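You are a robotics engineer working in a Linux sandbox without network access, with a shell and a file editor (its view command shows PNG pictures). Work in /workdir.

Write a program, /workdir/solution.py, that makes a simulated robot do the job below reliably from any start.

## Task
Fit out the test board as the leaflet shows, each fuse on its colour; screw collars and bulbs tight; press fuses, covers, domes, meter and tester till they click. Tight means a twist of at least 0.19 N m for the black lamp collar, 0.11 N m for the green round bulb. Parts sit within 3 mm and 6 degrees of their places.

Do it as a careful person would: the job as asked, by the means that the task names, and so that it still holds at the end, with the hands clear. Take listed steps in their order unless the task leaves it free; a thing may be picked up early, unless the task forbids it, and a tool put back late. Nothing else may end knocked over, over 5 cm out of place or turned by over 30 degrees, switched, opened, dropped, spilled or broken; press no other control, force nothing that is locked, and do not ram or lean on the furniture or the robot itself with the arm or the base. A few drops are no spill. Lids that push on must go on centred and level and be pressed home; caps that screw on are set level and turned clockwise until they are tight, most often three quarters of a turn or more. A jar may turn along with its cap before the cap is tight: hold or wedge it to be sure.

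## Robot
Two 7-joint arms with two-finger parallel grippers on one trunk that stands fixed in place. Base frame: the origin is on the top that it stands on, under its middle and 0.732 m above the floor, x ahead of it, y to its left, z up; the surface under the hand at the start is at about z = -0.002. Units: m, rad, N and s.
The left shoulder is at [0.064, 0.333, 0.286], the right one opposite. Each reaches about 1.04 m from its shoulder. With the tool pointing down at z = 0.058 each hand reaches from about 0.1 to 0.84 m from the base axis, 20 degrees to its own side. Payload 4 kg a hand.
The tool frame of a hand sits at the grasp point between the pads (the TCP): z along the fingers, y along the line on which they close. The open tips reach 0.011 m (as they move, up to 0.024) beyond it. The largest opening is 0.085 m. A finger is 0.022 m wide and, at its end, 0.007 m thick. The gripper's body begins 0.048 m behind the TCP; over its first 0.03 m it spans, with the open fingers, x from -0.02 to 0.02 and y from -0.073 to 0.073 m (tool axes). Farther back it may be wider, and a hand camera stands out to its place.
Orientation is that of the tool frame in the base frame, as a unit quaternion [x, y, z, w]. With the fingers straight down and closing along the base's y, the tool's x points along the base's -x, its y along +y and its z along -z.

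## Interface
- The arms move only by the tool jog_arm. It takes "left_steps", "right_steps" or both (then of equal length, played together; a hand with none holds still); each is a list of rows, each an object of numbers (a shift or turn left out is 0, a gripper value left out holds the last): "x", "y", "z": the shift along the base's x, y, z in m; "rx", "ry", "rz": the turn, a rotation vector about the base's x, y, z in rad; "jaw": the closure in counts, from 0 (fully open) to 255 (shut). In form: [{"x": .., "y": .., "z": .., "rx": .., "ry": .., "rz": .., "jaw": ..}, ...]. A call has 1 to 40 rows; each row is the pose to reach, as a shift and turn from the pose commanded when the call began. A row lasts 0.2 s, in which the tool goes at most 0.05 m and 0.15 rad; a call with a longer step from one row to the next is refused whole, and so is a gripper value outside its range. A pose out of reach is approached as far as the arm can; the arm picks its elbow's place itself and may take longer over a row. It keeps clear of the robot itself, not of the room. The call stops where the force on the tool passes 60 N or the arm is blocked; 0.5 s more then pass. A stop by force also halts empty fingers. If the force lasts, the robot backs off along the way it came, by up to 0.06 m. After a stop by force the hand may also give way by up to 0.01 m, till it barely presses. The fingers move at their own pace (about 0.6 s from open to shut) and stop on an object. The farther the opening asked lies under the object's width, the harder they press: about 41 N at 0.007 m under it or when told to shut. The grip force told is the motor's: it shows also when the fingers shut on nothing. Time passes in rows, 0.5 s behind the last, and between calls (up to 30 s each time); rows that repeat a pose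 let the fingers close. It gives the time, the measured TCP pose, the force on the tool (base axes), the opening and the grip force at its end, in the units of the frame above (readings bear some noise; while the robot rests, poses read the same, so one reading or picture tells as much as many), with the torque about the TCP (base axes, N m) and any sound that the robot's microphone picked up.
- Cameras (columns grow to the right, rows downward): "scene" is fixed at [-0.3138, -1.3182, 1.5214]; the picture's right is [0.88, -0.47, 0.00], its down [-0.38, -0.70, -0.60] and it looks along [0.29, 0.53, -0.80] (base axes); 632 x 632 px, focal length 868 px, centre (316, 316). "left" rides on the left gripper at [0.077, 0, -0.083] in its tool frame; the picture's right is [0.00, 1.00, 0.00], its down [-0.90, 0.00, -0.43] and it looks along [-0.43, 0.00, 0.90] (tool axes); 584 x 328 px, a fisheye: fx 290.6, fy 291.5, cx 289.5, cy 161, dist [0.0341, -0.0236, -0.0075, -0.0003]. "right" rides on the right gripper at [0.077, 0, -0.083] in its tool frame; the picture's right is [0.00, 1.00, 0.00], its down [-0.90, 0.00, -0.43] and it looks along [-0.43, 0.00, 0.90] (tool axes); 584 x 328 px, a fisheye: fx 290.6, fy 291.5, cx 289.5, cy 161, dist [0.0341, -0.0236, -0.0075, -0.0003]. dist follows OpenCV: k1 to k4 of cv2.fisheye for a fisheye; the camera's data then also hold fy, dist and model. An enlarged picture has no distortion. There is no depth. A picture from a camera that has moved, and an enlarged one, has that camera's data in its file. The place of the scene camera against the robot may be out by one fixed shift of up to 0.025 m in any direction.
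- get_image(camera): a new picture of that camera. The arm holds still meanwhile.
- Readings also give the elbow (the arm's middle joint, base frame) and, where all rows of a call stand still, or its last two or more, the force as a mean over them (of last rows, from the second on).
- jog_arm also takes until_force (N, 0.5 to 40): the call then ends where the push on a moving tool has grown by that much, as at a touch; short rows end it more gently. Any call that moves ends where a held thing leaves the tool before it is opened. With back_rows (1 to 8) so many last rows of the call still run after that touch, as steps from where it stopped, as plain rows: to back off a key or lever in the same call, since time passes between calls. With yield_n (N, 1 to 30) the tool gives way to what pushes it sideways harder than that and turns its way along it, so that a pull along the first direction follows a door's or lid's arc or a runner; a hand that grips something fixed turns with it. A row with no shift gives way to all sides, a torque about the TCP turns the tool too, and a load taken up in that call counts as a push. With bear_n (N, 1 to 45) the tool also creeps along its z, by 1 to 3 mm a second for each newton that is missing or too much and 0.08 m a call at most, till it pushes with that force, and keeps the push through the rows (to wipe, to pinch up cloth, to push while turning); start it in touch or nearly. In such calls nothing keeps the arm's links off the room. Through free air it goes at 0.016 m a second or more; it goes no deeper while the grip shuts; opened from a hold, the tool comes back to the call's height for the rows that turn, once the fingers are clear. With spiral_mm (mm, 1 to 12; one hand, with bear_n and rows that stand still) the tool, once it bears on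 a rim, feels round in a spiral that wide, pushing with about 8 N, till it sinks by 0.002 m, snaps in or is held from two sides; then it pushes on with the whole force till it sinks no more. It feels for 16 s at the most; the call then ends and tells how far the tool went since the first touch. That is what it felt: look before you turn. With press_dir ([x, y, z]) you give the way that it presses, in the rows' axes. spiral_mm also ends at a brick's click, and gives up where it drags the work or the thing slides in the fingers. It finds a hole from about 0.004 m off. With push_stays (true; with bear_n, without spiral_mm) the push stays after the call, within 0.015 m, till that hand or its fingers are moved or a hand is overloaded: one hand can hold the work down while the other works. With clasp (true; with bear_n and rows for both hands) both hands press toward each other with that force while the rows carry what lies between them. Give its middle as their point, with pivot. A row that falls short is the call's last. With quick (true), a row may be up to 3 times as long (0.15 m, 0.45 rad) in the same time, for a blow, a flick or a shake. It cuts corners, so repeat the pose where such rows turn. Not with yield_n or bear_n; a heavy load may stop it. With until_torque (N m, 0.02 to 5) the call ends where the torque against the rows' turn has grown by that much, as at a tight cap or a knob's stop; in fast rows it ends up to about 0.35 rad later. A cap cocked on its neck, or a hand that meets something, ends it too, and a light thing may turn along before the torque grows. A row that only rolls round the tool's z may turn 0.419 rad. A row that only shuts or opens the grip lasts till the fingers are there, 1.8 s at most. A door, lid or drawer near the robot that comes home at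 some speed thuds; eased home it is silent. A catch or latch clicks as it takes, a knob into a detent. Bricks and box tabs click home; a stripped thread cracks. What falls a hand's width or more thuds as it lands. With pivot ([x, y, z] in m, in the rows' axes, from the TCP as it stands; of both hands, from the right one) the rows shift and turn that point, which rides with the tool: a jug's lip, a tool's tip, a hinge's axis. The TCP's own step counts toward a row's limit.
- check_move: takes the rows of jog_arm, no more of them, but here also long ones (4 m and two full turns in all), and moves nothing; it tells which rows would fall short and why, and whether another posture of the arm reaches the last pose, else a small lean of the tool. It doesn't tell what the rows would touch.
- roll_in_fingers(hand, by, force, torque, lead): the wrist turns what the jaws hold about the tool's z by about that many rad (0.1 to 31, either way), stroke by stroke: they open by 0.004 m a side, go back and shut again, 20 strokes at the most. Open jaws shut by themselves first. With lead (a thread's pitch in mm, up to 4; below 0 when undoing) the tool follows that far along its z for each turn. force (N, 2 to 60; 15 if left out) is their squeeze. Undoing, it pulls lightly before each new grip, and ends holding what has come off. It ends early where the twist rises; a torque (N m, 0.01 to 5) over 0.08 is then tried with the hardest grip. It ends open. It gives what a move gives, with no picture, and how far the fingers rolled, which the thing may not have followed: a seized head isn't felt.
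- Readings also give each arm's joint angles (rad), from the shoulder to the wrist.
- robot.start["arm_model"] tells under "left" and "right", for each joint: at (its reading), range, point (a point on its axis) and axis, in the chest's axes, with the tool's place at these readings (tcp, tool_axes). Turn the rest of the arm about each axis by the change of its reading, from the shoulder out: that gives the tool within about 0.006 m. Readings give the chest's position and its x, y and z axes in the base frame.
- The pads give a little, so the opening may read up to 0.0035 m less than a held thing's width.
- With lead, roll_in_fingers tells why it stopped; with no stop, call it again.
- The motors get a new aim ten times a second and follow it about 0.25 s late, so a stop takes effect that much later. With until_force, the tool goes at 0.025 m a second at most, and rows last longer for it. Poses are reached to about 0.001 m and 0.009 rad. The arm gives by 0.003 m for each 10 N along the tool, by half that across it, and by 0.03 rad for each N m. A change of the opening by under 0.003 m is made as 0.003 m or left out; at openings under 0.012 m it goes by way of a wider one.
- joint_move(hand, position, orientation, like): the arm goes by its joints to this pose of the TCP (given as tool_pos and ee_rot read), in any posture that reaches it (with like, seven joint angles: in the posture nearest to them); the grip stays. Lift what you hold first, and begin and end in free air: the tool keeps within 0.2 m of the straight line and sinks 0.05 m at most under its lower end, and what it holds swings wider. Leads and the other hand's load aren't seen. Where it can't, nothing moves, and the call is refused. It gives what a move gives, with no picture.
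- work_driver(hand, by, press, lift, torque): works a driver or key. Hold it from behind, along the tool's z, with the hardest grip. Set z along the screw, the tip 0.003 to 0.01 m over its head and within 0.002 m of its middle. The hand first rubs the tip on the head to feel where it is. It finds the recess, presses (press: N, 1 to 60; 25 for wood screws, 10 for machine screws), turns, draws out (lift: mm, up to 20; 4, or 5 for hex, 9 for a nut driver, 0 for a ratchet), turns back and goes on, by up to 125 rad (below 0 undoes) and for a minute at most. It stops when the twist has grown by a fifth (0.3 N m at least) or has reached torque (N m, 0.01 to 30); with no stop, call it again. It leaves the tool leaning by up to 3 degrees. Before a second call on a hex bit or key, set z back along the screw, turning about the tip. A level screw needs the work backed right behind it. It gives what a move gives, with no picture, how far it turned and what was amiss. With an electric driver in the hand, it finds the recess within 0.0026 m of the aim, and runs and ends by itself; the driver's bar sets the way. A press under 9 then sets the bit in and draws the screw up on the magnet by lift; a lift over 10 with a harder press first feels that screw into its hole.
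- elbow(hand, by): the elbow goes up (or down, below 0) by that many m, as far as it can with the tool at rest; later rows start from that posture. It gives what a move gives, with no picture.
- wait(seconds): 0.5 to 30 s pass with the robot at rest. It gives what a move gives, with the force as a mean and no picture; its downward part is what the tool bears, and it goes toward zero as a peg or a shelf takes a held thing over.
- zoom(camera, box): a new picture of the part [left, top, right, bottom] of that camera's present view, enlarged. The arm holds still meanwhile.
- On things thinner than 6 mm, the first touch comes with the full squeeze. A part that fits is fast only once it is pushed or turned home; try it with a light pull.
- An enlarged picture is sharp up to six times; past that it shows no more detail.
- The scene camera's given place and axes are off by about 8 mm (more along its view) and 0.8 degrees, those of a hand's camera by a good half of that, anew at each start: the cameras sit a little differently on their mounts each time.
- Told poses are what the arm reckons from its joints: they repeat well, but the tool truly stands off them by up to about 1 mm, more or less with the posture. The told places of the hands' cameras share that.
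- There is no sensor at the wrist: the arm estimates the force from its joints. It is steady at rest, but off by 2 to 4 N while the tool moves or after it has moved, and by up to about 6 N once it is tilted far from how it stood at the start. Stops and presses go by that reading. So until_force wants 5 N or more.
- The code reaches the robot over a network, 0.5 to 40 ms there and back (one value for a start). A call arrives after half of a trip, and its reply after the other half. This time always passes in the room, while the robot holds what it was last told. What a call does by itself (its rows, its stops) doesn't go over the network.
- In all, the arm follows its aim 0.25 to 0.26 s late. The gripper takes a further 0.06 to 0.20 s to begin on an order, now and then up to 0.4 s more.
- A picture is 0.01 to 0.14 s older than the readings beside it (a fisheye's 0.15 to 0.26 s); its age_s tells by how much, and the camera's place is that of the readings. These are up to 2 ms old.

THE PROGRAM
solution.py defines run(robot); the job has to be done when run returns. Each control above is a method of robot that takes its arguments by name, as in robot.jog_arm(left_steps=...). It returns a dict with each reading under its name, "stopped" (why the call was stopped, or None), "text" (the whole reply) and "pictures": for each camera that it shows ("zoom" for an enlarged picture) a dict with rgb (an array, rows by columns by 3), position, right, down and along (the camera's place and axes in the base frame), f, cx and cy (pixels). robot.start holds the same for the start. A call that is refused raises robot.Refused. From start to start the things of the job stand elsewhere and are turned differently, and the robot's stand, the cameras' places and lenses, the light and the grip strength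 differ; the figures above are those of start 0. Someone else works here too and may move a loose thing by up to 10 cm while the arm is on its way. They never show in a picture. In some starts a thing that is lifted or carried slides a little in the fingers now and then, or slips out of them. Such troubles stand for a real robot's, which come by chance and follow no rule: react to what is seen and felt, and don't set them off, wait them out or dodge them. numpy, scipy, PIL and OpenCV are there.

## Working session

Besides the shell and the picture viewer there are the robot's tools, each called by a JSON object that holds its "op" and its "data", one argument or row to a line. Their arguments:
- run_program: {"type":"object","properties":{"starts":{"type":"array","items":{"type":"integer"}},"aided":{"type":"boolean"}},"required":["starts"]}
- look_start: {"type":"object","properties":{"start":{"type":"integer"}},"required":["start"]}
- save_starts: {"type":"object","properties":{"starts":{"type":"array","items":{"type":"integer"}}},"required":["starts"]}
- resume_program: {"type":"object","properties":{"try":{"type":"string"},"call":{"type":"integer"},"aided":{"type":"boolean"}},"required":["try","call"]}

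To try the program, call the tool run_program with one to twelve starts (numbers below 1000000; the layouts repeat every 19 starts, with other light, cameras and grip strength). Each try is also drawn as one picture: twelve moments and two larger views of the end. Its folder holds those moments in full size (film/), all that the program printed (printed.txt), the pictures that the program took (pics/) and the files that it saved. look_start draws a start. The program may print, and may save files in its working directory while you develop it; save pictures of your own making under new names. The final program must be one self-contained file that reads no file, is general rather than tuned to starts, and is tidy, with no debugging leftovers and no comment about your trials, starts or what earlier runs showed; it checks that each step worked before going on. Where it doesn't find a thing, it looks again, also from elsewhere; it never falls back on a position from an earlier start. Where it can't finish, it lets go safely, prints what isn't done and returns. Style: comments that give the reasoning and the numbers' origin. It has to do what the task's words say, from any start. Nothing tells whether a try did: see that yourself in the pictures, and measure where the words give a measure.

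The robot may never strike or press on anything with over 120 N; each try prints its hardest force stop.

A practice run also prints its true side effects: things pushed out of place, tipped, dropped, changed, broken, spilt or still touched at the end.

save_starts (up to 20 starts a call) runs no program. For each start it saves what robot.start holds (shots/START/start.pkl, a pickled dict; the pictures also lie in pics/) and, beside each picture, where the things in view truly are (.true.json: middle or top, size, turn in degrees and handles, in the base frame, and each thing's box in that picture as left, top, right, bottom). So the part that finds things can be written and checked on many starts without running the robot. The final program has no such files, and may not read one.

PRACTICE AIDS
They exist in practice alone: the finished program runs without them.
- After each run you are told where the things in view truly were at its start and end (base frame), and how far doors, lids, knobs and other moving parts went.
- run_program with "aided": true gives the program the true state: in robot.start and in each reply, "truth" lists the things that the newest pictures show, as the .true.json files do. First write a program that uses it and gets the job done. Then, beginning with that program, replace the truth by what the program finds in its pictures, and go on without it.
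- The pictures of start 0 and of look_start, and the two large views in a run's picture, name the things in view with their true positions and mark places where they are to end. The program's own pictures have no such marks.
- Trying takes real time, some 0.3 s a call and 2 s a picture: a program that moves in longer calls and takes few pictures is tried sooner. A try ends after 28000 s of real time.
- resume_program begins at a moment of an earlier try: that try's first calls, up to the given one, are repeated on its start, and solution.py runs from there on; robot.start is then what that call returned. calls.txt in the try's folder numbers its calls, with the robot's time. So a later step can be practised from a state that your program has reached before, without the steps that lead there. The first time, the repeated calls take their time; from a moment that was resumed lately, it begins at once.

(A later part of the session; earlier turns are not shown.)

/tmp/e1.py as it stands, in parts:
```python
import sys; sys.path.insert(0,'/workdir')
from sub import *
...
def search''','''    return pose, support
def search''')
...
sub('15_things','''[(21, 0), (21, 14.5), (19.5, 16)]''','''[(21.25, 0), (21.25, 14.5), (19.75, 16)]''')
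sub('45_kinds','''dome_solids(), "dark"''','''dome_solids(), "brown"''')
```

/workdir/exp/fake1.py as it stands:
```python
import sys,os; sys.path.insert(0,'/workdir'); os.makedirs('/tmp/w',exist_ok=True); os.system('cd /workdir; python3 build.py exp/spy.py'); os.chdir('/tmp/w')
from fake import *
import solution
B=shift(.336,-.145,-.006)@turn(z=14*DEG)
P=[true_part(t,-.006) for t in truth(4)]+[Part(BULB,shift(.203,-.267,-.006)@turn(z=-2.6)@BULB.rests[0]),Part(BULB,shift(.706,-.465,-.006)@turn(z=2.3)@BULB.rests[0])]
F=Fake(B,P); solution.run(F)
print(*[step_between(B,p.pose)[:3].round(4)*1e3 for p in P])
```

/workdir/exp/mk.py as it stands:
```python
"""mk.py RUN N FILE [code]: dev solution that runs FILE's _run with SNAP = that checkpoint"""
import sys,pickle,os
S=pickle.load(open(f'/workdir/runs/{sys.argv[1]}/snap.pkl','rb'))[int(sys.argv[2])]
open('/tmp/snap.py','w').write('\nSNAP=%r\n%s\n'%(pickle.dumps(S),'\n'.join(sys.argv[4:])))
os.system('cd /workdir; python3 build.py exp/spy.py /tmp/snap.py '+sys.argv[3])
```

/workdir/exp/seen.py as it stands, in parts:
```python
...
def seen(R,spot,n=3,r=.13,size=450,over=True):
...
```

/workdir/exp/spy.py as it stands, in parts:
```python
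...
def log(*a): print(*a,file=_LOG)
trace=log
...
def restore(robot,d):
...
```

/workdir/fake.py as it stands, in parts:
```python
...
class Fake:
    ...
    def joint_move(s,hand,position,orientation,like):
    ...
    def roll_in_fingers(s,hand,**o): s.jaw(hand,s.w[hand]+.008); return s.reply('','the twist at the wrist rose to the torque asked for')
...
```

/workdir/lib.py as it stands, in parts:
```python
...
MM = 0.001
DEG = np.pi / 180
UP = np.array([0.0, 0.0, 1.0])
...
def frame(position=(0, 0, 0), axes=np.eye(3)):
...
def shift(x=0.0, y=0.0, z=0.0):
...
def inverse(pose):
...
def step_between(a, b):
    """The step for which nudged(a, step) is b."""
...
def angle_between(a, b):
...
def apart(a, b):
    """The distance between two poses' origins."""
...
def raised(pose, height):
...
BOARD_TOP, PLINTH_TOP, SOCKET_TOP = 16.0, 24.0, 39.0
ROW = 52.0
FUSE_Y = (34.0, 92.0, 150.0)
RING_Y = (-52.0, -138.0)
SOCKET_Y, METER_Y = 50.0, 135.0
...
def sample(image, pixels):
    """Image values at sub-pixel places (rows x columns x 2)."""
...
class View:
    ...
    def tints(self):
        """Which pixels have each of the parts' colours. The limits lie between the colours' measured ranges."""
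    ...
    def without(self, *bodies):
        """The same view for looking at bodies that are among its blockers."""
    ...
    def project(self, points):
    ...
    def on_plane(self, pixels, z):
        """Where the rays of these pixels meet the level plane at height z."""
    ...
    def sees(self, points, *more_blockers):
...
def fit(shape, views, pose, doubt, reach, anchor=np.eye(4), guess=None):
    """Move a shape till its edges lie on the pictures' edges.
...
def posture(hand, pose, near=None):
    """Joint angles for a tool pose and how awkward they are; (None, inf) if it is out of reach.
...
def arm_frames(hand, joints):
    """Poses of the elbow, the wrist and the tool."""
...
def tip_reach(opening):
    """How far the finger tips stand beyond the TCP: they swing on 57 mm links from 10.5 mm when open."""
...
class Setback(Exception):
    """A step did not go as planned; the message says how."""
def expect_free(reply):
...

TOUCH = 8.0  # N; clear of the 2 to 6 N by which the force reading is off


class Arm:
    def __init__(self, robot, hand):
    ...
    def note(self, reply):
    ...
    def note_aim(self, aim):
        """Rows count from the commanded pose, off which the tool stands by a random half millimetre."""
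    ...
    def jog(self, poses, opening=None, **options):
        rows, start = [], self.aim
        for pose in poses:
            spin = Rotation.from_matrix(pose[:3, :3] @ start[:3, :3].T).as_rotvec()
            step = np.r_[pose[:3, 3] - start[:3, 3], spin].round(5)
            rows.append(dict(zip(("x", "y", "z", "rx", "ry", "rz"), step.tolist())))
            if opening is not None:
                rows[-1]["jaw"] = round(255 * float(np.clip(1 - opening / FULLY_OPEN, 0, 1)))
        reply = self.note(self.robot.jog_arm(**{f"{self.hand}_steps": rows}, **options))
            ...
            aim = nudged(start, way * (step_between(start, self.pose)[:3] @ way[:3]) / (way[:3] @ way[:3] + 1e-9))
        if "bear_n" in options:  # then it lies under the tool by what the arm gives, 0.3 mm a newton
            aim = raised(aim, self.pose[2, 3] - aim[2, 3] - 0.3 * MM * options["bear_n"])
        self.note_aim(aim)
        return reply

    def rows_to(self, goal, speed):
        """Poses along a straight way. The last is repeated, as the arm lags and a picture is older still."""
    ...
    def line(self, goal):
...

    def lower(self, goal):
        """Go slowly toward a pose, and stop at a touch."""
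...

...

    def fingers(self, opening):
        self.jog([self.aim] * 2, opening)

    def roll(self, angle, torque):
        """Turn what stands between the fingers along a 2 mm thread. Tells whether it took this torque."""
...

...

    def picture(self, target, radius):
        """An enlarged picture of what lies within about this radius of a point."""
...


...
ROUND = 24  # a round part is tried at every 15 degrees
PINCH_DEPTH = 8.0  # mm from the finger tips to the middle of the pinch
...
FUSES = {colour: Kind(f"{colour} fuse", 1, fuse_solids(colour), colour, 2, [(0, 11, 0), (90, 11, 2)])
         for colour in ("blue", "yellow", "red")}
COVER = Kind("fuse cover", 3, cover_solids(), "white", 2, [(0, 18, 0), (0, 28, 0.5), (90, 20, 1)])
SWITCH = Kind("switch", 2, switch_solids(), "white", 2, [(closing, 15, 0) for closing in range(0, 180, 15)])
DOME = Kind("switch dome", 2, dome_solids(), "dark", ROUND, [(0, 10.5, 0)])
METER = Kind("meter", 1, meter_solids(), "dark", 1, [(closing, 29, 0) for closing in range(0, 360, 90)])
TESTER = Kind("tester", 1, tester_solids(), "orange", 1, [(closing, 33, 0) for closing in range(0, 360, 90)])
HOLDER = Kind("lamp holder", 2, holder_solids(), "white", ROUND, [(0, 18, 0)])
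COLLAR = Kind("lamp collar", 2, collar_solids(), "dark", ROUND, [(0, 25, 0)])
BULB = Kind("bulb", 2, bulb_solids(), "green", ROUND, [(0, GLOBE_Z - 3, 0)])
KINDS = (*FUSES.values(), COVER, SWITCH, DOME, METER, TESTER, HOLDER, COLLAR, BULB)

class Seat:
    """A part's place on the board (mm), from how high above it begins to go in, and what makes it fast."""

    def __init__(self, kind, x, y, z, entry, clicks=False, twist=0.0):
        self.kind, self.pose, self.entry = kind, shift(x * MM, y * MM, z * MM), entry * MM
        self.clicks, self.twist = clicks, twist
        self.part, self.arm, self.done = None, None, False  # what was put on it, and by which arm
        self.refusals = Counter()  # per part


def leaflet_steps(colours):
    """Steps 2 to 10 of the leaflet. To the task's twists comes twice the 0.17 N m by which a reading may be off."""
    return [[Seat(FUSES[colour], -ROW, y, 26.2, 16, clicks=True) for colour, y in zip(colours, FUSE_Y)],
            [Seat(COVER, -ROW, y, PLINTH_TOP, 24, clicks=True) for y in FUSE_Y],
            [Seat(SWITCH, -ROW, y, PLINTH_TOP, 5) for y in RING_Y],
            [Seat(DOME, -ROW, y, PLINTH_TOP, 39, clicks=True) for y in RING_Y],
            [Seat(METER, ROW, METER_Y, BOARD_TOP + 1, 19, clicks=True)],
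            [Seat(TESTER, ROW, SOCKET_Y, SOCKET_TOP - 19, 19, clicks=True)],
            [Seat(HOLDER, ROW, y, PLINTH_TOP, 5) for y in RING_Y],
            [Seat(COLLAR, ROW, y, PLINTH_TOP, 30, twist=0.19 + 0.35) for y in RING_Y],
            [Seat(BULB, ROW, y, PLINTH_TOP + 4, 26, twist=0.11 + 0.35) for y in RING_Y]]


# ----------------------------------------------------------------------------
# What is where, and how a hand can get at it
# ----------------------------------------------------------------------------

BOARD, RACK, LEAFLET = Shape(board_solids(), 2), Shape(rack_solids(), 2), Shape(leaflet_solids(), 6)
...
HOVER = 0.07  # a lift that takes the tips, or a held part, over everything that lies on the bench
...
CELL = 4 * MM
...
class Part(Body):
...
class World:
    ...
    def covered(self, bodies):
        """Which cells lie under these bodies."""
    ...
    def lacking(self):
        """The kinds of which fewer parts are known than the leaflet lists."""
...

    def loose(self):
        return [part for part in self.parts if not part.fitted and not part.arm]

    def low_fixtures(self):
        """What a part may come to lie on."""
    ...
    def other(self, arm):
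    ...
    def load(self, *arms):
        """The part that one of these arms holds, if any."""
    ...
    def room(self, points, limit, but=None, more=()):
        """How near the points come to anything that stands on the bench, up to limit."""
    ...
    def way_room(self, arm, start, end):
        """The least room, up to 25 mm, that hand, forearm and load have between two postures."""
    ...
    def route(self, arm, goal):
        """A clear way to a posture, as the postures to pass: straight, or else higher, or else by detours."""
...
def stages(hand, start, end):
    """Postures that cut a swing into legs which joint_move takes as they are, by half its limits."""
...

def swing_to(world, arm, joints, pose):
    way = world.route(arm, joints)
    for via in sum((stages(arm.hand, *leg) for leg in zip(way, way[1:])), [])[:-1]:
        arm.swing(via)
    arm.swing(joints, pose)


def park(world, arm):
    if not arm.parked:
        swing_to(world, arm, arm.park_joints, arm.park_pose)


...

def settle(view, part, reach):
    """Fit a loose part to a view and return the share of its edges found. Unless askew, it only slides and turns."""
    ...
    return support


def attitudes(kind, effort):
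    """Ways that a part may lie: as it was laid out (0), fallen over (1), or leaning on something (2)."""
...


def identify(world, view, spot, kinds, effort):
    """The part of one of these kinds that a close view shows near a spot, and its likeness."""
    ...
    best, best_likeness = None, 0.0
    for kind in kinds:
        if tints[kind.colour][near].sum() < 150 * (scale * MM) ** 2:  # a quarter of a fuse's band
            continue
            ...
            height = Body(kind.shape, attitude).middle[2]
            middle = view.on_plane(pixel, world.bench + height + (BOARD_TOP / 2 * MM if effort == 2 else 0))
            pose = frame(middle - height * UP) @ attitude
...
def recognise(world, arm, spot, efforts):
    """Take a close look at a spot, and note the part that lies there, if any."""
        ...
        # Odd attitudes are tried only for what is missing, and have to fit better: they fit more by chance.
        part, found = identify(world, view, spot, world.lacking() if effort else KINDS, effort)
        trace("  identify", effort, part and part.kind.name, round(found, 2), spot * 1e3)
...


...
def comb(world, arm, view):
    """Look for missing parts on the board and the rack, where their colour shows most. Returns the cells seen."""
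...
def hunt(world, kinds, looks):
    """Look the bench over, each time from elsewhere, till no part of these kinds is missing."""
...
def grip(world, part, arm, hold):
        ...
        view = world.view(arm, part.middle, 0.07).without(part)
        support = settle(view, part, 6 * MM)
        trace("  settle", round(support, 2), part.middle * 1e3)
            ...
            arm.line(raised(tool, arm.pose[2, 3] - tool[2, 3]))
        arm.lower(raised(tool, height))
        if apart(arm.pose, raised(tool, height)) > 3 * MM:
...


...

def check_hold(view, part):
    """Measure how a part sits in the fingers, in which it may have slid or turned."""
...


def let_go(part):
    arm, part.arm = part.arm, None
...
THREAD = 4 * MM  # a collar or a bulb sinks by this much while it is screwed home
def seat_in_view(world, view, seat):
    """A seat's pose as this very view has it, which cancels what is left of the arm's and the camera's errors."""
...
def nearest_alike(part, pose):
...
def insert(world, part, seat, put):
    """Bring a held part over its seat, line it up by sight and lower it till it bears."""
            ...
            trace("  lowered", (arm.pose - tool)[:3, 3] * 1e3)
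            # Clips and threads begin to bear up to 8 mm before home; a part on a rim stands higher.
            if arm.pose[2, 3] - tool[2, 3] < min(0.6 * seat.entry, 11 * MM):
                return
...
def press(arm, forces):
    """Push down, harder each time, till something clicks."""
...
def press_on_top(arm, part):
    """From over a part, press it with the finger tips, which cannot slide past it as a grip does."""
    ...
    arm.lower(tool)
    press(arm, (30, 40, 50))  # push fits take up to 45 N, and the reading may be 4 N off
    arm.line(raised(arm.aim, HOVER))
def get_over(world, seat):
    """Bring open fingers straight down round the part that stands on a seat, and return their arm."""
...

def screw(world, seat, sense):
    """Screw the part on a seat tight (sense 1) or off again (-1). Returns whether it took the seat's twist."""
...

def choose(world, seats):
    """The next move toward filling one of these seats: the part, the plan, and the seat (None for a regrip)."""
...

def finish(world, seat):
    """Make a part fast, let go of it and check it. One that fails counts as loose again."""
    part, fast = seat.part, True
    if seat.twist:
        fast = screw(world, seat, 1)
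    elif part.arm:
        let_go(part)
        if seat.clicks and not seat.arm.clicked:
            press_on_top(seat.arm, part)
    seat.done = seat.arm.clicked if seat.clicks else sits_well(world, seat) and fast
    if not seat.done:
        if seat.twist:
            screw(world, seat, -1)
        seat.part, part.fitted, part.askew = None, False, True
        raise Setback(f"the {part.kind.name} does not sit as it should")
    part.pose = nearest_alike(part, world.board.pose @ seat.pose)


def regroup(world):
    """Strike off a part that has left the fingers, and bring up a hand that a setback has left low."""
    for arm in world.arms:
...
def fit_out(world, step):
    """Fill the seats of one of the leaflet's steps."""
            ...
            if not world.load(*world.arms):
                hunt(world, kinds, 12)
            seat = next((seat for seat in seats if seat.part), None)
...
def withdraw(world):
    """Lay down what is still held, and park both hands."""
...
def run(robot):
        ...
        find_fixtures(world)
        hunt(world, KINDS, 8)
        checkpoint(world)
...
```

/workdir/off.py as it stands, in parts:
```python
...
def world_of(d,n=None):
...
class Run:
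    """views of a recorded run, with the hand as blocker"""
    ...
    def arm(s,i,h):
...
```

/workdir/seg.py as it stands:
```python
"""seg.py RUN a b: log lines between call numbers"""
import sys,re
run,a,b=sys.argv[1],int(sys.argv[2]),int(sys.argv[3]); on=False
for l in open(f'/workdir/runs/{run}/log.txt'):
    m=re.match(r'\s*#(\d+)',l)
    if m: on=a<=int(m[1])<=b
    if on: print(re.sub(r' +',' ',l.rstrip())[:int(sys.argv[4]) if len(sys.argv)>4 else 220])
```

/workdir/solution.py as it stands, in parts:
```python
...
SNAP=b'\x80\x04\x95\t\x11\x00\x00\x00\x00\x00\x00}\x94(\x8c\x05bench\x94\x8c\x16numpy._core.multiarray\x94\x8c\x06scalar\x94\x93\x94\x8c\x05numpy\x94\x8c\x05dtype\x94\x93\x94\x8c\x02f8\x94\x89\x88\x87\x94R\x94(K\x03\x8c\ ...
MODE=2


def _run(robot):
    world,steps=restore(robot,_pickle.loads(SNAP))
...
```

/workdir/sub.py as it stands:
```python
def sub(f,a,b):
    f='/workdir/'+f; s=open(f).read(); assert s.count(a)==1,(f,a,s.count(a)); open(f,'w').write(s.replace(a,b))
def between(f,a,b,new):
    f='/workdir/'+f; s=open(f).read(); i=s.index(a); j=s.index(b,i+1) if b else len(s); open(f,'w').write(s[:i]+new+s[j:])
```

```bash
cd /workdir && sed -i "s#f='/workdir/'+f;#f='/workdir/'+(f if '.' in f else 'src/'+f+'.py');#" sub.py && python3 /tmp/e1.py && sed -i 's/arm\.lower(/arm.creep(/g' src/*.py exp/*.py && cat > /tmp/e2.py <<'EOF'
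import sys; sys.path.insert(0,'/workdir')
from sub import *
between('40_arm','    def lower(','    def fingers(','''    def creep(self, goal):
        """Go slowly toward a pose. Tells whether a touch stopped the hand."""
        return bool(self.jog(self.rows_to(goal, 0.025), until_force=TOUCH)["stopped"])

    def bear_down(self, force):
        self.jog([self.aim] * 10, bear_n=min(force, MOST_BEAR), press_dir=(0, 0, -1))
        if force > MOST_BEAR and not self.clicked:  # the arm's spring gives the rest
            self.jog(self.rows_to(raised(self.aim, (MOST_BEAR - force) * GIVE), 0.004))

''')
sub('40_arm','''by which the force reading is off
''','''by which the force reading is off
MOST_BEAR = 45  # N; the most that bear_n takes
GIVE = 0.3 * MM  # how far the arm gives for each newton along the tool
''')
sub('40_arm','''by what the arm gives, 0.3 mm a newton
            aim = raised(aim, self.pose[2, 3] - aim[2, 3] - 0.3 * MM * options["bear_n"])''','''by what the arm gives
            aim = raised(aim, self.pose[2, 3] - aim[2, 3] - GIVE * options["bear_n"])''')
between('40_arm','    def roll(','    def picture(','''    def roll(self, torque):
        """Screw down what stands between the fingers, by a turn more than a collar's two turns of 2 mm each.

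        Tells whether it took this torque.
        """
        reply = self.robot.roll_in_fingers(hand=self.hand, by=20, force=20, torque=torque, lead=2)
        return "torque" in (self.note(reply)["stopped"] or "")

    def swing(self, joints, pose=None, halvings=3):
        """Go by the joints to a posture. joint_move declines some long swings with a load, which are cut up."""
        pose = arm_frames(self.hand, joints)[2] if pose is None else pose
        try:
            expect_free(self.note(self.robot.joint_move(
                hand=self.hand, position=pose[:3, 3].tolist(), like=joints.tolist(),
                orientation=Rotation.from_matrix(pose[:3, :3]).as_quat().tolist())))
            self.note_aim(pose)
        except self.robot.Refused:
            if halvings:
                self.swing((self.joints + joints) / 2, None, halvings - 1)
                self.swing(joints, pose, halvings - 1)
            else:
                self.line(pose)

''')
between('60_moves','def swing_to(','def park(','''def swing_to(world, arm, joints, pose):
    way = world.route(arm, joints)
    vias = sum((stages(arm.hand, *leg) for leg in zip(way, way[1:])), [])
    for via, following in zip(vias, vias[1:]):
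        arm.swing(via)
        if np.abs(arm.joints - via).max() > 0.3 and world.way_room(arm, arm.joints, following) <= 0:
            raise Setback("the arm has taken another posture than planned")
    arm.swing(joints, pose)


''')
between('45_kinds','class Seat:','',"""class Seat:
    \"\"\"A part's place on the board (mm), and what makes it fast there.

    entry: from how high above its place it begins to go in. A part that gets lower than inside before it
    bears has passed all rims, and has only clips or a thread ahead.
    \"\"\"

    def __init__(self, kind, x, y, z, entry, inside, clicks=False, twist=0.0):
        self.kind, self.pose = kind, shift(x * MM, y * MM, z * MM)
        self.entry, self.inside, self.clicks, self.twist = entry * MM, inside * MM, clicks, twist
        self.part, self.arm, self.done = None, None, False  # what was put on it, and by which arm
        self.refusals = Counter()  # per part


def leaflet_steps(colours):
    \"\"\"Steps 2 to 10 of the leaflet. To the task's twists comes twice the 0.17 N m by which a reading may be off.\"\"\"
    return [[Seat(FUSES[colour], -ROW, y, 26.2, 16, 11, clicks=True) for colour, y in zip(colours, FUSE_Y)],
            [Seat(COVER, -ROW, y, PLINTH_TOP, 24, 8, clicks=True) for y in FUSE_Y],
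            [Seat(SWITCH, -ROW, y, PLINTH_TOP, 5, 3) for y in RING_Y],
            [Seat(DOME, -ROW, y, PLINTH_TOP, 39, 8, clicks=True) for y in RING_Y],
            [Seat(METER, ROW, METER_Y, BOARD_TOP + 1, 19, 8, clicks=True)],
            [Seat(TESTER, ROW, SOCKET_Y, SOCKET_TOP - 19, 19, 13.5, clicks=True)],
            [Seat(HOLDER, ROW, y, PLINTH_TOP, 5, 3) for y in RING_Y],
            [Seat(COLLAR, ROW, y, PLINTH_TOP, 30, 8, twist=0.19 + 0.35) for y in RING_Y],
            [Seat(BULB, ROW, y, PLINTH_TOP + 4, 26, 11, twist=0.11 + 0.35) for y in RING_Y]]
""")
between('70_finding','def settle(','def attitudes(','''def settle(view, part, *reaches):
    """Fit a loose part to a view, with the reach that does best, and return the share of its edges found.

    Unless it lies askew, it only slides and turns on the bench.
    """
    doubt = (0.006, 0.006, 0.008, 0.15, 0.15, 0.2) if part.askew else (0.006, 0.006, 0.0003, 0.003, 0.003, 0.2)
    anchor = inverse(part.pose) @ frame(part.middle)
    rough = [fit(part.shape, [view], part.pose, doubt, reach, anchor)[0] for reach in reaches]
    part.pose, support = max((fit(part.shape, [view], pose, doubt, 2 * MM, anchor) for pose in rough),
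                             key=lambda found: found[1])
    return support


''')
sub('70_finding','''def identify(world''','''def footings(world, view, pixel):
    """The heights on which a part seen at this pixel may lie askew: bench or board, or something taller behind it."""
    for height in np.arange(80, 20, -4) * MM:
        if world.room(view.on_plane(pixel, world.bench + height + 15 * MM)[None], 15 * MM) < 15 * MM:
            return BOARD_TOP / 2 * MM, height
    return (BOARD_TOP / 2 * MM,)


def identify(world''')
sub('70_finding','''    for kind in kinds:
        if tints''','''    for kind, footing in itertools.product(kinds, footings(world, view, pixel) if effort == 2 else (0,)):
        if tints''')
sub('70_finding','''world.bench + height + (BOARD_TOP / 2 * MM if effort == 2 else 0))''','''world.bench + footing + height)''')
sub('70_finding','''world.lacking() if effort else KINDS, effort)''','''world.lacking() if effort else world.unfitted(), effort)''')
sub('70_finding','''            return
        worth =''','''            return
        if look == SURVEY:  # what is missing may have been taken for another part
            world.parts, promise = [part for part in world.parts if part not in world.loose()], np.ones_like(promise)
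        worth =''')
sub('70_finding','''FEW = 3 ''','''SURVEY = 8  # so many looks show the whole bench from more than one side
FEW = 3 ''')
sub('50_world','''    def loose(self):''','''    def unfitted(self):
        """The kinds of which a part may still lie about."""
        return [kind for kind in KINDS if sum(part.kind is kind and part.fitted for part in self.parts) < kind.count]

    def loose(self):''')
sub('85_job','hunt(world, KINDS, 8)','hunt(world, KINDS, SURVEY)')
sub('85_job','hunt(world, kinds, 12)','hunt(world, kinds, 2 * SURVEY)')
sub('80_handling','settle(view, part, 6 * MM)','settle(view, part, 2 * MM, 6 * MM)')
between('80_handling','def check_hold(','def let_go(','''def is_seen(part, support):
    """Whether enough of a part's edges were found. Two thirds of a bulb's are its globe's, which fits any way up."""
    return support > (0.75 if part.kind is BULB else 0.45)


def check_hold(view, part):
    """Measure how a part sits in the fingers, in which it may have slid or turned."""
    pinch = part.hold.pose @ shift(z=tip_reach(part.hold.width) - PINCH_DEPTH * MM)
    roll = 0.08 if part.kind is SWITCH else 0.01  # it is round, but its screws have to line up
    part.pose, support = search(part.shape, [view.without(part)], part.pose, (0.003, 0.0004, 0.003, roll, 0.1, roll),
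                                3 * MM, 0.78, pinch, tries=20)
    trace("  in hand", round(support, 2), step_between(part.pose @ part.hold.pose, part.arm.pose) * 1e3)
    if not is_seen(part, support):
        raise Setback(f"the {part.kind.name} does not sit in the fingers as it should")
    part.in_hand = inverse(part.arm.pose) @ part.pose


''')
sub('85_job','''            # Clips and threads begin to bear up to 8 mm before home; a part on a rim stands higher.
            if arm.pose[2, 3] - tool[2, 3] < min(0.6 * seat.entry, 11 * MM):''','''            if arm.pose[2, 3] - tool[2, 3] < seat.inside:''')
sub('85_job','press(arm, (30, 40, 50))  # push fits take up to 45 N, and the reading may be 4 N off','press(arm, (30, 40, 52))  # push fits take up to 45 N, and the reading may be 6 N off')
between('85_job','def screw(','def choose(','''def catch_thread(arm):
    """A thread takes a part only at its start, past which a crooked one sinks: lift it till it holds, or set it anew."""
    arm.fingers(0.0)
    home = raised(arm.aim, -THREAD)
    if not arm.creep(raised(home, 4 * THREAD)):
        arm.creep(home)


def screw(world, seat):
    """Screw down the part on a seat, with an upright hand. Returns whether it took the seat's twist."""
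    part = seat.part
    if part.arm and angle_between(part.arm.pose[:3, 2], -UP) > 2 * DEG:
        let_go(part)
    if not part.arm:
        part.pose = raised(world.board.pose @ seat.pose, THREAD)
        seat.arm = get_over(world, seat)
        catch_thread(seat.arm)
    arm, part.arm = seat.arm, None
    tight = arm.roll(seat.twist)
    arm.fingers(max(arm.opening, part.kind.holds[0].opening))
    arm.line(raised(arm.aim, HOVER))
    return tight


def sits_well(world, seat, slack):
    """Whether a look finds the part within the task's 3 mm and 6 degrees of its place, with some slack in height."""
    part = seat.part
    view = world.view(seat.arm, part.middle, 0.1)
    place = raised(nearest_alike(part, seat_in_view(world, view, seat)), slack)
    beneath = [other for other in world.parts if apart(other.pose, place) < 0.02]
    part.pose, support = search(part.shape, [view.without(part, *beneath)], place,
                                (0.002, 0.002, 0.001 + slack, 0.03, 0.03, 0.1), 3 * MM, 0.8, tries=10)
    off = step_between(place, part.pose)
    trace("  inspect", round(support, 2), off * 1e3)
    turned = off[3:5] if part.kind.turns == ROUND else off[3:]
    return is_seen(part, support) and np.linalg.norm(off[:3]) < 3 * MM + slack and np.linalg.norm(turned) < 5 * DEG


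''')
between('85_job','def finish(','def regroup(','''def finish(world, seat):
    """Make a part fast, let go of it and check it. One that is not in its place counts as loose again."""
    part, tight = seat.part, seat.twist and screw(world, seat)
    if part.arm:
        let_go(part)
        if seat.clicks and not seat.arm.clicked:
            press_on_top(seat.arm, part)
    slack = THREAD if seat.twist and not tight else 0.0
    if not (seat.arm.clicked if seat.clicks else sits_well(world, seat, slack)):
        if not tight:
            seat.part, part.fitted, part.askew = None, False, True
        if not tight and part.kind is BULB:  # only a fresh search tells which way it points
            world.parts.remove(part)
        raise Setback(f"the {part.kind.name} does not sit as it should")
    if slack:
        raise Setback(f"the {part.kind.name} is not tight yet")
    part.pose, seat.done = nearest_alike(part, world.board.pose @ seat.pose), True


''')
EOF
python3 /tmp/e2.py && python3 build.py exp/spy.py && cat > exp/t23.py <<'EOF'
"""re-run the inspect and switch in-hand fits offline"""
import sys,re,glob; sys.path.insert(0,'/workdir')
from off import *
np.set_printoptions(precision=1,suppress=True,linewidth=200)
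lib.trace=lambda *a:OUT.append(a)
S={}
for d in sorted(glob.glob('/workdir/runs/021_*')):
    d=os.path.basename(d); R=Run(d); w=R.w
    for l in open(f'/workdir/runs/{d}/log.txt'):
        if l.startswith('=='):
            name=re.match(r'== (.*) (left|right)',l)[1]
            if '[' in l: xy=np.array(l.split('[')[1].strip(']\n ').split(),float)*MM
        elif m:=re.match(r'  #(\d+) zoom',l): n=int(m[1])
        elif l.startswith('  inspect'):
            seat=next(s for st in w.steps for s in st if s.kind.name==name and np.allclose(s.pose[:2,3],xy)); v=R.view(n); w.view=lambda *a:v; w.parts=[]
            seat.part=Part(seat.kind,w.board.pose@seat.pose); OUT=[]
            ok=sits_well(w,seat,0); o=OUT[-1]; ok2=sits_well(w,seat,THREAD) if seat.twist else True
            if not ok or not ok2: print(d,n,name,ok,o[1:],ok2,OUT[-1][1:])
            else: S.setdefault(name,[]).append([o[1]*100,*o[2]])
for k,a in S.items(): print(k,'min',np.min(a,0),'\n   max',np.max(a,0))
EOF
python3 exp/t23.py
```

```text
Traceback (most recent call last):
  File "/workdir/exp/t23.py", line 17, in <module>
    ok=sits_well(w,seat,0); o=OUT[-1]; ok2=sits_well(w,seat,THREAD) if seat.twist else True
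  File "/workdir/lib.py", line 1687, in sits_well
    place = raised(nearest_alike(part, seat_in_view(world, view, seat)), slack)
                                       ~~~~~~~~~~~~^^^^^^^^^^^^^^^^^^^
  File "/workdir/lib.py", line 1596, in seat_in_view
    raise Setback("the board does not look as it should")
lib.Setback: the board does not look as it should
```

```bash
cd /workdir && python3 - <<'EOF'
from sub import *
sub('exp/t23.py',"""v=R.view(n); w.view=lambda *a:v; w.parts=[]
""","""v=R.view(n); w.view=lambda *a:v
            SN=pickle.load(open(f'/workdir/runs/{d}/snap.pkl','rb')); w.parts=[Part(KINDS[k],p) for k,p,a,f in SN[max(k for k in SN if k<n)]['parts'] if f]; v.blockers+=w.parts
""")
sub('exp/t23.py',"OUT=[]\n","OUT=[]; v.blockers.append(seat.part)\n")
EOF
python3 exp/t23.py
```

```text
021_start143 590 bulb False (0.58, array([ 2.7, -0.5, -0.4,  0.1, 29.4,  3.7])) False (0.74, array([  1.2,  -0.6, -12.2,   8. ,  14. ,  -6.5]))
021_start143 655 bulb False (0.56, array([-0.3, -0.9, -0.4, 39.7, -6.3, -2.4])) False (0.73, array([ -0.1,  -0.5, -12. ,   6.3,   0.2,  -3.2]))
021_start147 237 switch False (0.69, array([  0.3,   0.5,   0.3,  -6.3,   5.7, -99.6])) True (0.69, array([  0.3,   0.5,   0.3,  -6.3,   5.7, -99.6]))
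switch min [ 70.   -1.1  -0.8  -0.1 -13.   -5.2 -82.7] 
   max [91.   0.5  1.   0.9  4.2  6.8 16.7]
lamp holder min [ 75.   -0.6  -1.2  -0.5  -9.7 -67.4 -17. ] 
   max [98.   0.7  0.5  0.4 22.8 11.7  6.1]
lamp collar min [ 70.   -0.5  -0.3  -0.7 -21.1  -3.   -9.1] 
   max [85.   0.2  0.2  0.5  4.1 21.1 37.4]
bulb min [ 90.   -0.2  -0.6  -0.5 -14.7 -22.8 -17.2] 
   max [97.   0.9  0.9  1.3  9.7 13.4  8.2]
```

```bash
cd /workdir && grep -E "inspect.* -[67][0-9]\.[0-9]+ +[-0-9.]+ *\]" runs/021_*/log.txt | cut -c1-120; cat > exp/t24.py <<'EOF'
import sys,re,glob,time; sys.path.insert(0,'/workdir')
from off import *
np.set_printoptions(precision=1,suppress=True,linewidth=200)
d,first,kind=sys.argv[1],int(sys.argv[2]),eval(sys.argv[3]); R=Run(d); w,_=world_of(d,first); w.parts=[p for p in w.parts if p.fitted]; n=0
for l in open(f'/workdir/runs/{d}/log.txt'):
    if m:=re.match(r'  #(\d+) zoom',l): n=int(m[1])
    elif l.startswith('  identify '+sys.argv[4]) and n>first and 'None' not in l and n<first+int(sys.argv[5]):
        spot=np.array(l.split('[')[1].strip(' ]\n').split(),float)*MM; v=R.view(n); v.blockers=[b for b in v.blockers if b.shape not in (BOARD,RACK)]+w.parts
        t=time.time(); p,lk=identify(w,v,spot,kind,int(sys.argv[4])); print(n,l.strip()[11:50],'->',p and p.kind.name,round(lk,2),p and p.middle*1e3,p and round(angle_between(p.pose[:3,2],UP)/DEG),np.array(footings(w,v,v.project(spot)))*1e3,'%.1fs'%(time.time()-t))
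EOF
python3 exp/t24.py 021_start143 664 "[BULB]" 2 200; python3 exp/t24.py 021_start148 400 "[COLLAR,DOME]" 0 6;  python3 exp/t24.py 021_start148 400 "[COLLAR]" 2 25
```

```text
404 switch dome 0.8 [ 472.47 -431.68   15.1 -> lamp collar 0.72 [ 474.9 -431.7   11.4] 0 [8.] 0.1s
405 lamp collar 0.45 [ 363.76 -277.27   27. -> lamp collar 0.43 [ 373.9 -272.5   53.6] 100 [ 8. 32.] 2.4s
406 lamp collar 0.49 [ 402.65 -240.08   27. -> lamp collar 0.44 [ 403.5 -248.4   45.1] 79 [ 8. 36.] 2.6s
407 lamp collar 0.33 [ 305.73 -248.84   27. -> lamp collar 0.39 [ 308.7 -253.5   23.4] 80 [ 8. 36.] 2.8s
409 lamp collar 0.44 [ 400.65 -320.15   27. -> lamp collar 0.5 [ 401.2 -323.7   72. ] 79 [ 8. 32.] 2.3s
410 lamp collar 0.5 [ 313.01 -205.27   27.1 -> lamp collar 0.5 [ 324.3 -231.1   28.2] 72 [ 8. 28.] 2.6s
412 lamp collar 0.25 [ 360.44 -481.59   27. -> lamp collar 0.29 [ 353.2 -503.1   38.5] 9 [ 8. 24.] 2.5s
413 lamp collar 0.41 [ 389.1  -206.97   27. -> lamp collar 0.4 [ 407.3 -229.3   45.2] 98 [ 8. 48.] 2.7s
414 lamp collar 0.3 [ 327.56 -278.56   27.1 -> lamp collar 0.28 [ 354.9 -269.    28.8] 106 [ 8. 56.] 3.2s
416 lamp collar 0.22 [ 265.29 -626.88   27. -> lamp collar 0.22 [ 272.9 -605.3   40.8] 108 [ 8. 24.] 2.8s
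418 lamp collar 0.47 [ 399.96 -275.98   27. -> lamp collar 0.46 [ 405.3 -253.2   51.4] 82 [8.] 1.5s
420 lamp collar 0.11 [ 400.91 -637.06   27. -> lamp collar 0.13 [ 412.4 -627.1   29.3] 153 [ 8. 24.] 2.8s
422 lamp collar 0.13 [ 333.1  -631.97   27. -> lamp collar 0.13 [ 333.6 -604.6   45.9] 153 [ 8. 24.] 2.7s
424 lamp collar 0.5 [ 384.88 -423.26   27.1 -> lamp collar 0.54 [ 364.1 -418.2   64.3] 15 [ 8. 40.] 2.9s
```

```bash
cd /workdir && python3 - <<'EOF'
from sub import *
between('70_finding','def comb(','def hunt(','''def comb(world, arm, view):
    """Look for missing parts on the board and the rack, where their colour shows most. Returns the cells seen."""
    cells, low = world.cells + 0.03 * UP, world.low_fixtures()
    over = world.covered(low)

    def in_sight(*ignored):
        return over & view.without(*low, *ignored).sees(cells.reshape(-1, 3)).reshape(over.shape)

    for kind in world.lacking():
        tinted = sample(np.float32(view.tints[kind.colour]), view.project(cells))
        tinted *= in_sight(*[part for part in world.parts if part.kind.colour != kind.colour])  # it may lie on these
        lumps = cv2.GaussianBlur(tinted, (0, 0), 10 * MM / CELL)
        while lumps.max() > 0.2 and kind in world.lacking():
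            spot = cells.reshape(-1, 3)[lumps.argmax()]
            lumps[np.linalg.norm(cells - spot, axis=2) < 0.035] = 0
            recognise(world, arm, spot, (2,))
    return in_sight()


''')
EOF
cat > exp/goon.py <<'EOF'


def _run(robot):
    world,steps=restore(robot,_pickle.loads(SNAP))
    exec(PREP)
    try:
        for step in world.steps:
            if not all(s.done for s in step): fit_out(world, step)
    except (Setback, robot.Refused) as setback:
        print(f"Giving up: {setback}")
    withdraw(world)
    print([seat.kind.name for step in world.steps for seat in step if not seat.done])
EOF
python3 exp/mk.py 021_start143 558 exp/goon.py 'PREP="""p=world.loose()[0]; s=steps[8][1]; s.part=p; p.fitted=True; p.pose=world.board.pose@s.pose; world.last_seen=p.middle"""'; sed -n '579,580p' runs/021_start143/calls.txt;  sed -n '566,574p' runs/021_start143/calls.txt
```

```text
579 1233.4 s jog_arm
580 1238.0 s joint_move
566 1181.4 s jog_arm
567 1182.9 s jog_arm
568 1189.5 s jog_arm
569 1198.0 s jog_arm
570 1201.2 s jog_arm
571 1209.7 s jog_arm
572 1218.2 s jog_arm
573 1225.7 s jog_arm
574 1225.7 s zoom
```

{"op": "resume_program", "data": {
  "try": "021_start143",
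  "call": 579
}}

```text
start 143: the program ran to its end; ended at 1367 s after 48 calls; force stops 0; side effects: none; picture: runs/025_start143/film.png
truly, at the start (base frame, m): porcelain tumbler switch middle [0.551, -0.218, 0.01], turned 150.0 degrees; porcelain lamp holder middle [-0.028, -0.687, 0.005], turned 57.0 degrees; porcelain tumbler switch middle [0.041, -0.146, 0.01], turned -142.0 degrees; porcelain lamp holder middle [0.241, -0.946, 0.005], turned 137.0 degrees; red cartridge fuse middle [0.019, -0.22, 0.001], turned -155.0 degrees; yellow cartridge fuse middle [0.056, -0.444, 0.001], turned 22.0 degrees; blue cartridge fuse middle [0.109, -0.074, 0.001], turned -141.0 degrees; porcelain fuse cover middle [0.411, -0.108, 0.006], turned 153.0 degrees; porcelain fuse cover middle [0.548, -0.088, 0.006], turned -36.0 degrees; porcelain fuse cover middle [0.246, -0.106, 0.006], turned 81.0 degrees; brown switch dome middle [0.433, 0.003, 0.003], turned 8.0 degrees; brown switch dome middle [-0.005, -0.561, 0.003], turned -177.0 degrees; square volt meter middle [0.369, -0.203, 0.006], turned 128.0 degrees; orange socket tester middle [0.038, -0.969, 0.012], turned 97.0 degrees; black lamp collar middle [0.306, -0.856, 0.005], turned 179.0 degrees; black lamp collar middle [0.381, -0.543, 0.005], turned 81.0 degrees
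truly, at the end (base frame, m): porcelain tumbler switch middle [0.169, -0.593, 0.034], turned 82.0 degrees; porcelain lamp holder middle [0.272, -0.608, 0.029], turned 111.0 degrees; porcelain tumbler switch middle [0.182, -0.508, 0.034], turned 82.0 degrees; porcelain lamp holder middle [0.284, -0.523, 0.029], turned 169.0 degrees; red cartridge fuse middle [0.212, -0.308, 0.027], turned 81.0 degrees; yellow cartridge fuse middle [0.204, -0.365, 0.027], turned 81.0 degrees; blue cartridge fuse middle [0.195, -0.422, 0.027], turned -99.0 degrees; porcelain fuse cover middle [0.212, -0.308, 0.03], turned 81.0 degrees; porcelain fuse cover middle [0.203, -0.365, 0.03], turned 82.0 degrees; porcelain fuse cover middle [0.194, -0.422, 0.03], turned 81.0 degrees; brown switch dome middle [0.169, -0.592, 0.027], turned -99.0 degrees; brown switch dome middle [0.182, -0.507, 0.027], turned -174.0 degrees; square volt meter middle [0.312, -0.338, 0.025], turned -99.0 degrees; orange socket tester middle [0.3, -0.422, 0.033], turned -99.0 degrees; black lamp collar middle [0.285, -0.523, 0.029], turned -158.0 degrees; black lamp collar middle [0.272, -0.608, 0.029], turned 57.0 degrees
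Trying again: the bulb does not sit as it should
[]
```

```bash
cd /workdir && ALL=1 python3 brief.py '025_*' | cut -c1-400; python3 seg.py 025_start143 1 22 190
```

```text
025_start143: b79 b80 roll0.0 b76 i28 !bulb does not sit as it should H +bul91*
#16 bulb R 63 0.98 3.34 to [ 52 -138.] s96 s94 h86 b73 h87 b72 z6.24 b79 b81 roll9.46T b68 i95 !cpu 6 real 1400
 #1 1238.8 joint_move r {} [ 266.5 -621. 381.3] F [0.9, -2.1, 0.4] Tz 0.2 w 54.2 0.1
 #2 1245.4 joint_move r {} [ 271.4 -607.6 156.7] F [0.1, 0.6, -1.0] Tz -0.18 w 54.2 0.1
 #3 1246.3 jog_arm r {'rows': 2, 'dz': 0.0} [ 271.4 -607.6 156.8] F [0.2, 0.6, -1.0] Tz -0.19 w 54.2 0.1
 #4 zoom r
 board 0.79 [ 0.9 0.25 -0.2 ]
 #5 1249.1 jog_arm r {'until_force': 8.0, 'rows': 11, 'dz': -44.2} [ 271.7 -608.2 112.5] F [-0.3, 1.2, 0.3] Tz -0.11 w 54.2 0.0
 #6 zoom r
 board 0.8 [ 0.62 0.52 -0.02]
 #7 1251.4 jog_arm r {'until_force': 8.0, 'rows': 8, 'dz': -25.8} [ 271.8 -607.8 86.9] F [-1.0, -1.6, -0.7] Tz -0.11 w 54.2 0.1
 #8 1253.2 jog_arm r {'rows': 2, 'dz': 0.0} [ 272.7 -609.6 91.6] F [0.8, -1.3, 10.5] Tz -0.09 w 45.6 43.9
 #9 1255.0 jog_arm r {'until_force': 8.0, 'rows': 5, 'dz': 12.0} [ 275.9 -609. 107.3] F [1.0, 1.2, 8.2] Tz -0.04 w 0.0 34.8 stopped in row 5 (right hand): touch
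 #10 1256.5 roll_in_fingers r {'by': 20, 'force': 20, 'torque': 0.45999999999999996, 'lead': 2} [ 274.7 -607.8 107.7] F [1.1, -1.1, -0.1] Tz -0.06 w 0.0 35.4 fingers rolled: 0.0 | strokes: 0
 #11 1257.9 jog_arm r {'rows': 2, 'dz': 0.0} [ 274.8 -608.2 107.6] F [0.3, -0.7, 0.0] Tz 0.02 w 54.9 0.1
 #12 1259.4 jog_arm r {'rows': 5, 'dz': 70.0} [ 275.1 -608. 177.3] F [0.4, 0.0, 0.3] Tz -0.11 w 54.9 0.0
 #13 zoom r
 board 0.76 [ 0.64 0.17 -0.14]
 inspect 0.29 [ -1.45 1.36 -3.07 -10.74 -28.97 -4.6 ]
SETBACK the bulb does not sit as it should
CHECKPOINT 13 cpu 2 real 1294
hunt 0 [ 104. -145. 0.] ['bulb']
 #14 1262.0 joint_move r {} [ 299.3 -597.7 433.7] F [0.9, -0.4, 2.1] Tz -0.13 w 54.9 0.0
 #15 zoom r
 #16 zoom r
 identify 2 bulb 0.91 [ 261.82 -617.57 21.42]
FOUND bulb [ 253.16 -614.38 62.01] 68 True
== bulb right lean 63 cost 0.98 3.34 to [ 52. -138.]
 #17 1266.4 jog_arm r {'rows': 2, 'dz': 0.0} [ 299.5 -598.1 433. ] F [0.9, -0.4, 2.0] Tz -0.12 w 54.9 0.1
 #18 1269.5 joint_move r {} [ 268.8 -617.5 151.4] F [-1.0, 0.3, -1.2] Tz -0.2 w 54.9 0.1
 #19 zoom r
 #20 zoom r
 settle 0.96 [ 252.78 -614.03 61.2 ]
 #21 1272.3 jog_arm r {'until_force': 8.0, 'rows': 10, 'dz': -36.0} [ 268.5 -617.1 115.2] F [1.8, 0.3, 0.9] Tz 0.02 w 54.9 0.1
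 #22 zoom r
 settle 0.94 [ 252.47 -614.15 61. ]
```

```bash
cd /workdir && ls runs | tail -4
python3 build.py exp/spy.py && time python3 exp/fake1.py 2>&1 | tail -5; python3 -c "
print([(s,s%19) for s in (152,153,155,156,157,159,160,163,164,167,169,170)])"
```

```text
022_start139
023_start139
024_start139
025_start143
Trying again: the bulb does not sit as it should
Trying again: the bulb does not sit as it should
Giving up: a bulb could not be found or fitted
Not done: bulb, bulb
[ -51.9 -137.9   21.6] [ 51.9 -52.1  21.4] [-52.2 -52.1  21.6] [  52.  -138.1   21.6] [-52.3 150.   23.8] [-52.4  92.   23.8] [-52.4  34.   23.6] [-52.2  34.   21.8] [-52.2 150.1  21.8] [-52.1  92.   21.9] [-52.1 -52.   21.9] [ -52.  -138.1   22. ] [ 52.  135.2  15. ] [52.  50.  17.9] [ 52.  -52.   21.8] [  52.1 -138.    22. ] [-123.6  -75.5   10.6] [ 51.9 -52.4  -2. ]
[(152, 0), (153, 1), (155, 3), (156, 4), (157, 5), (159, 7), (160, 8), (163, 11), (164, 12), (167, 15), (169, 17), (170, 18)]
real	1m14.993s
user	1m19.734s
sys	0m0.454s
```

```bash
cd /workdir && cat exp/fake1.py | cut -c1-220; sed -n '/def jog_arm/,$p' fake.py | cut -c1-220
```

```text
import sys,os; sys.path.insert(0,'/workdir'); os.makedirs('/tmp/w',exist_ok=True); os.system('cd /workdir; python3 build.py exp/spy.py'); os.chdir('/tmp/w')
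from fake import *
import solution
B=shift(.336,-.145,-.006)@turn(z=14*DEG)
P=[true_part(t,-.006) for t in truth(4)]+[Part(BULB,shift(.203,-.267,-.006)@turn(z=-2.6)@BULB.rests[0]),Part(BULB,shift(.706,-.465,-.006)@turn(z=2.3)@BULB.rests[0])]
F=Fake(B,P); solution.run(F)
print(*[step_between(B,p.pose)[:3].round(4)*1e3 for p in P])
    def jog_arm(s,left_steps=None,right_steps=None,**o):
        h='left' if left_steps else 'right'; R=left_steps or right_steps; r=R[-1]; assert len(R)<=40
        A=np.diff([[0]*6]+[[r.get(k,0) for k in('x','y','z','rx','ry','rz')] for r in R],axis=0)
        assert np.linalg.norm(A[:,:3],axis=1).max()<=.05 and np.linalg.norm(A[:,3:],axis=1).max()<=.15
        T=turn(r['rx'],r['ry'],r['rz'])@s.T[h]; T[:3,3]=s.T[h][:3,3]+[r['x'],r['y'],r['z']]; s.put(h,T); s.t+=.5+.2*len(R)
        if 'jaw' in r: s.jaw(h,.085*(1-r['jaw']/255))
        return dict(s.reply(),heard='snap' if o.get('bear_n',0)>20 else None)
    def roll_in_fingers(s,hand,**o): s.jaw(hand,s.w[hand]+.008); return s.reply('','the twist at the wrist rose to the torque asked for')
    def get_image(s,camera): return dict(text='',pictures={})
    def zoom(s,camera,box):
        u=(np.array([(box[i],box[j]) for i in(0,2) for j in(1,3)])-(289.5,161))/290.6; th=np.linalg.norm(u,axis=1,keepdims=True)+1e-9; u*=np.tan(th)/th
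        f=584/np.ptp(u,axis=0).max(); c=292-f*(u.max(0)+u.min(0))/2; cam=s.T[camera]@CAMERA
        bodies=s.fix+sorted(s.parts,key=lambda p:carry(p.pose,p.shape.outline)[:,2].min()+1e-3*p.shape.high[0]/.01)+[STAND,Body(hand_shape(round(s.w[camera]/MM)) if s.w[camera]<.084 else PADS,s.T[camera])]
        return dict(text='',pictures=dict(zoom=dict(rgb=render(cam,f,c,bodies),position=cam[:3,3],right=cam[:3,0],down=cam[:3,1],along=cam[:3,2],f=f,cx=c[0],cy=c[1])))
```

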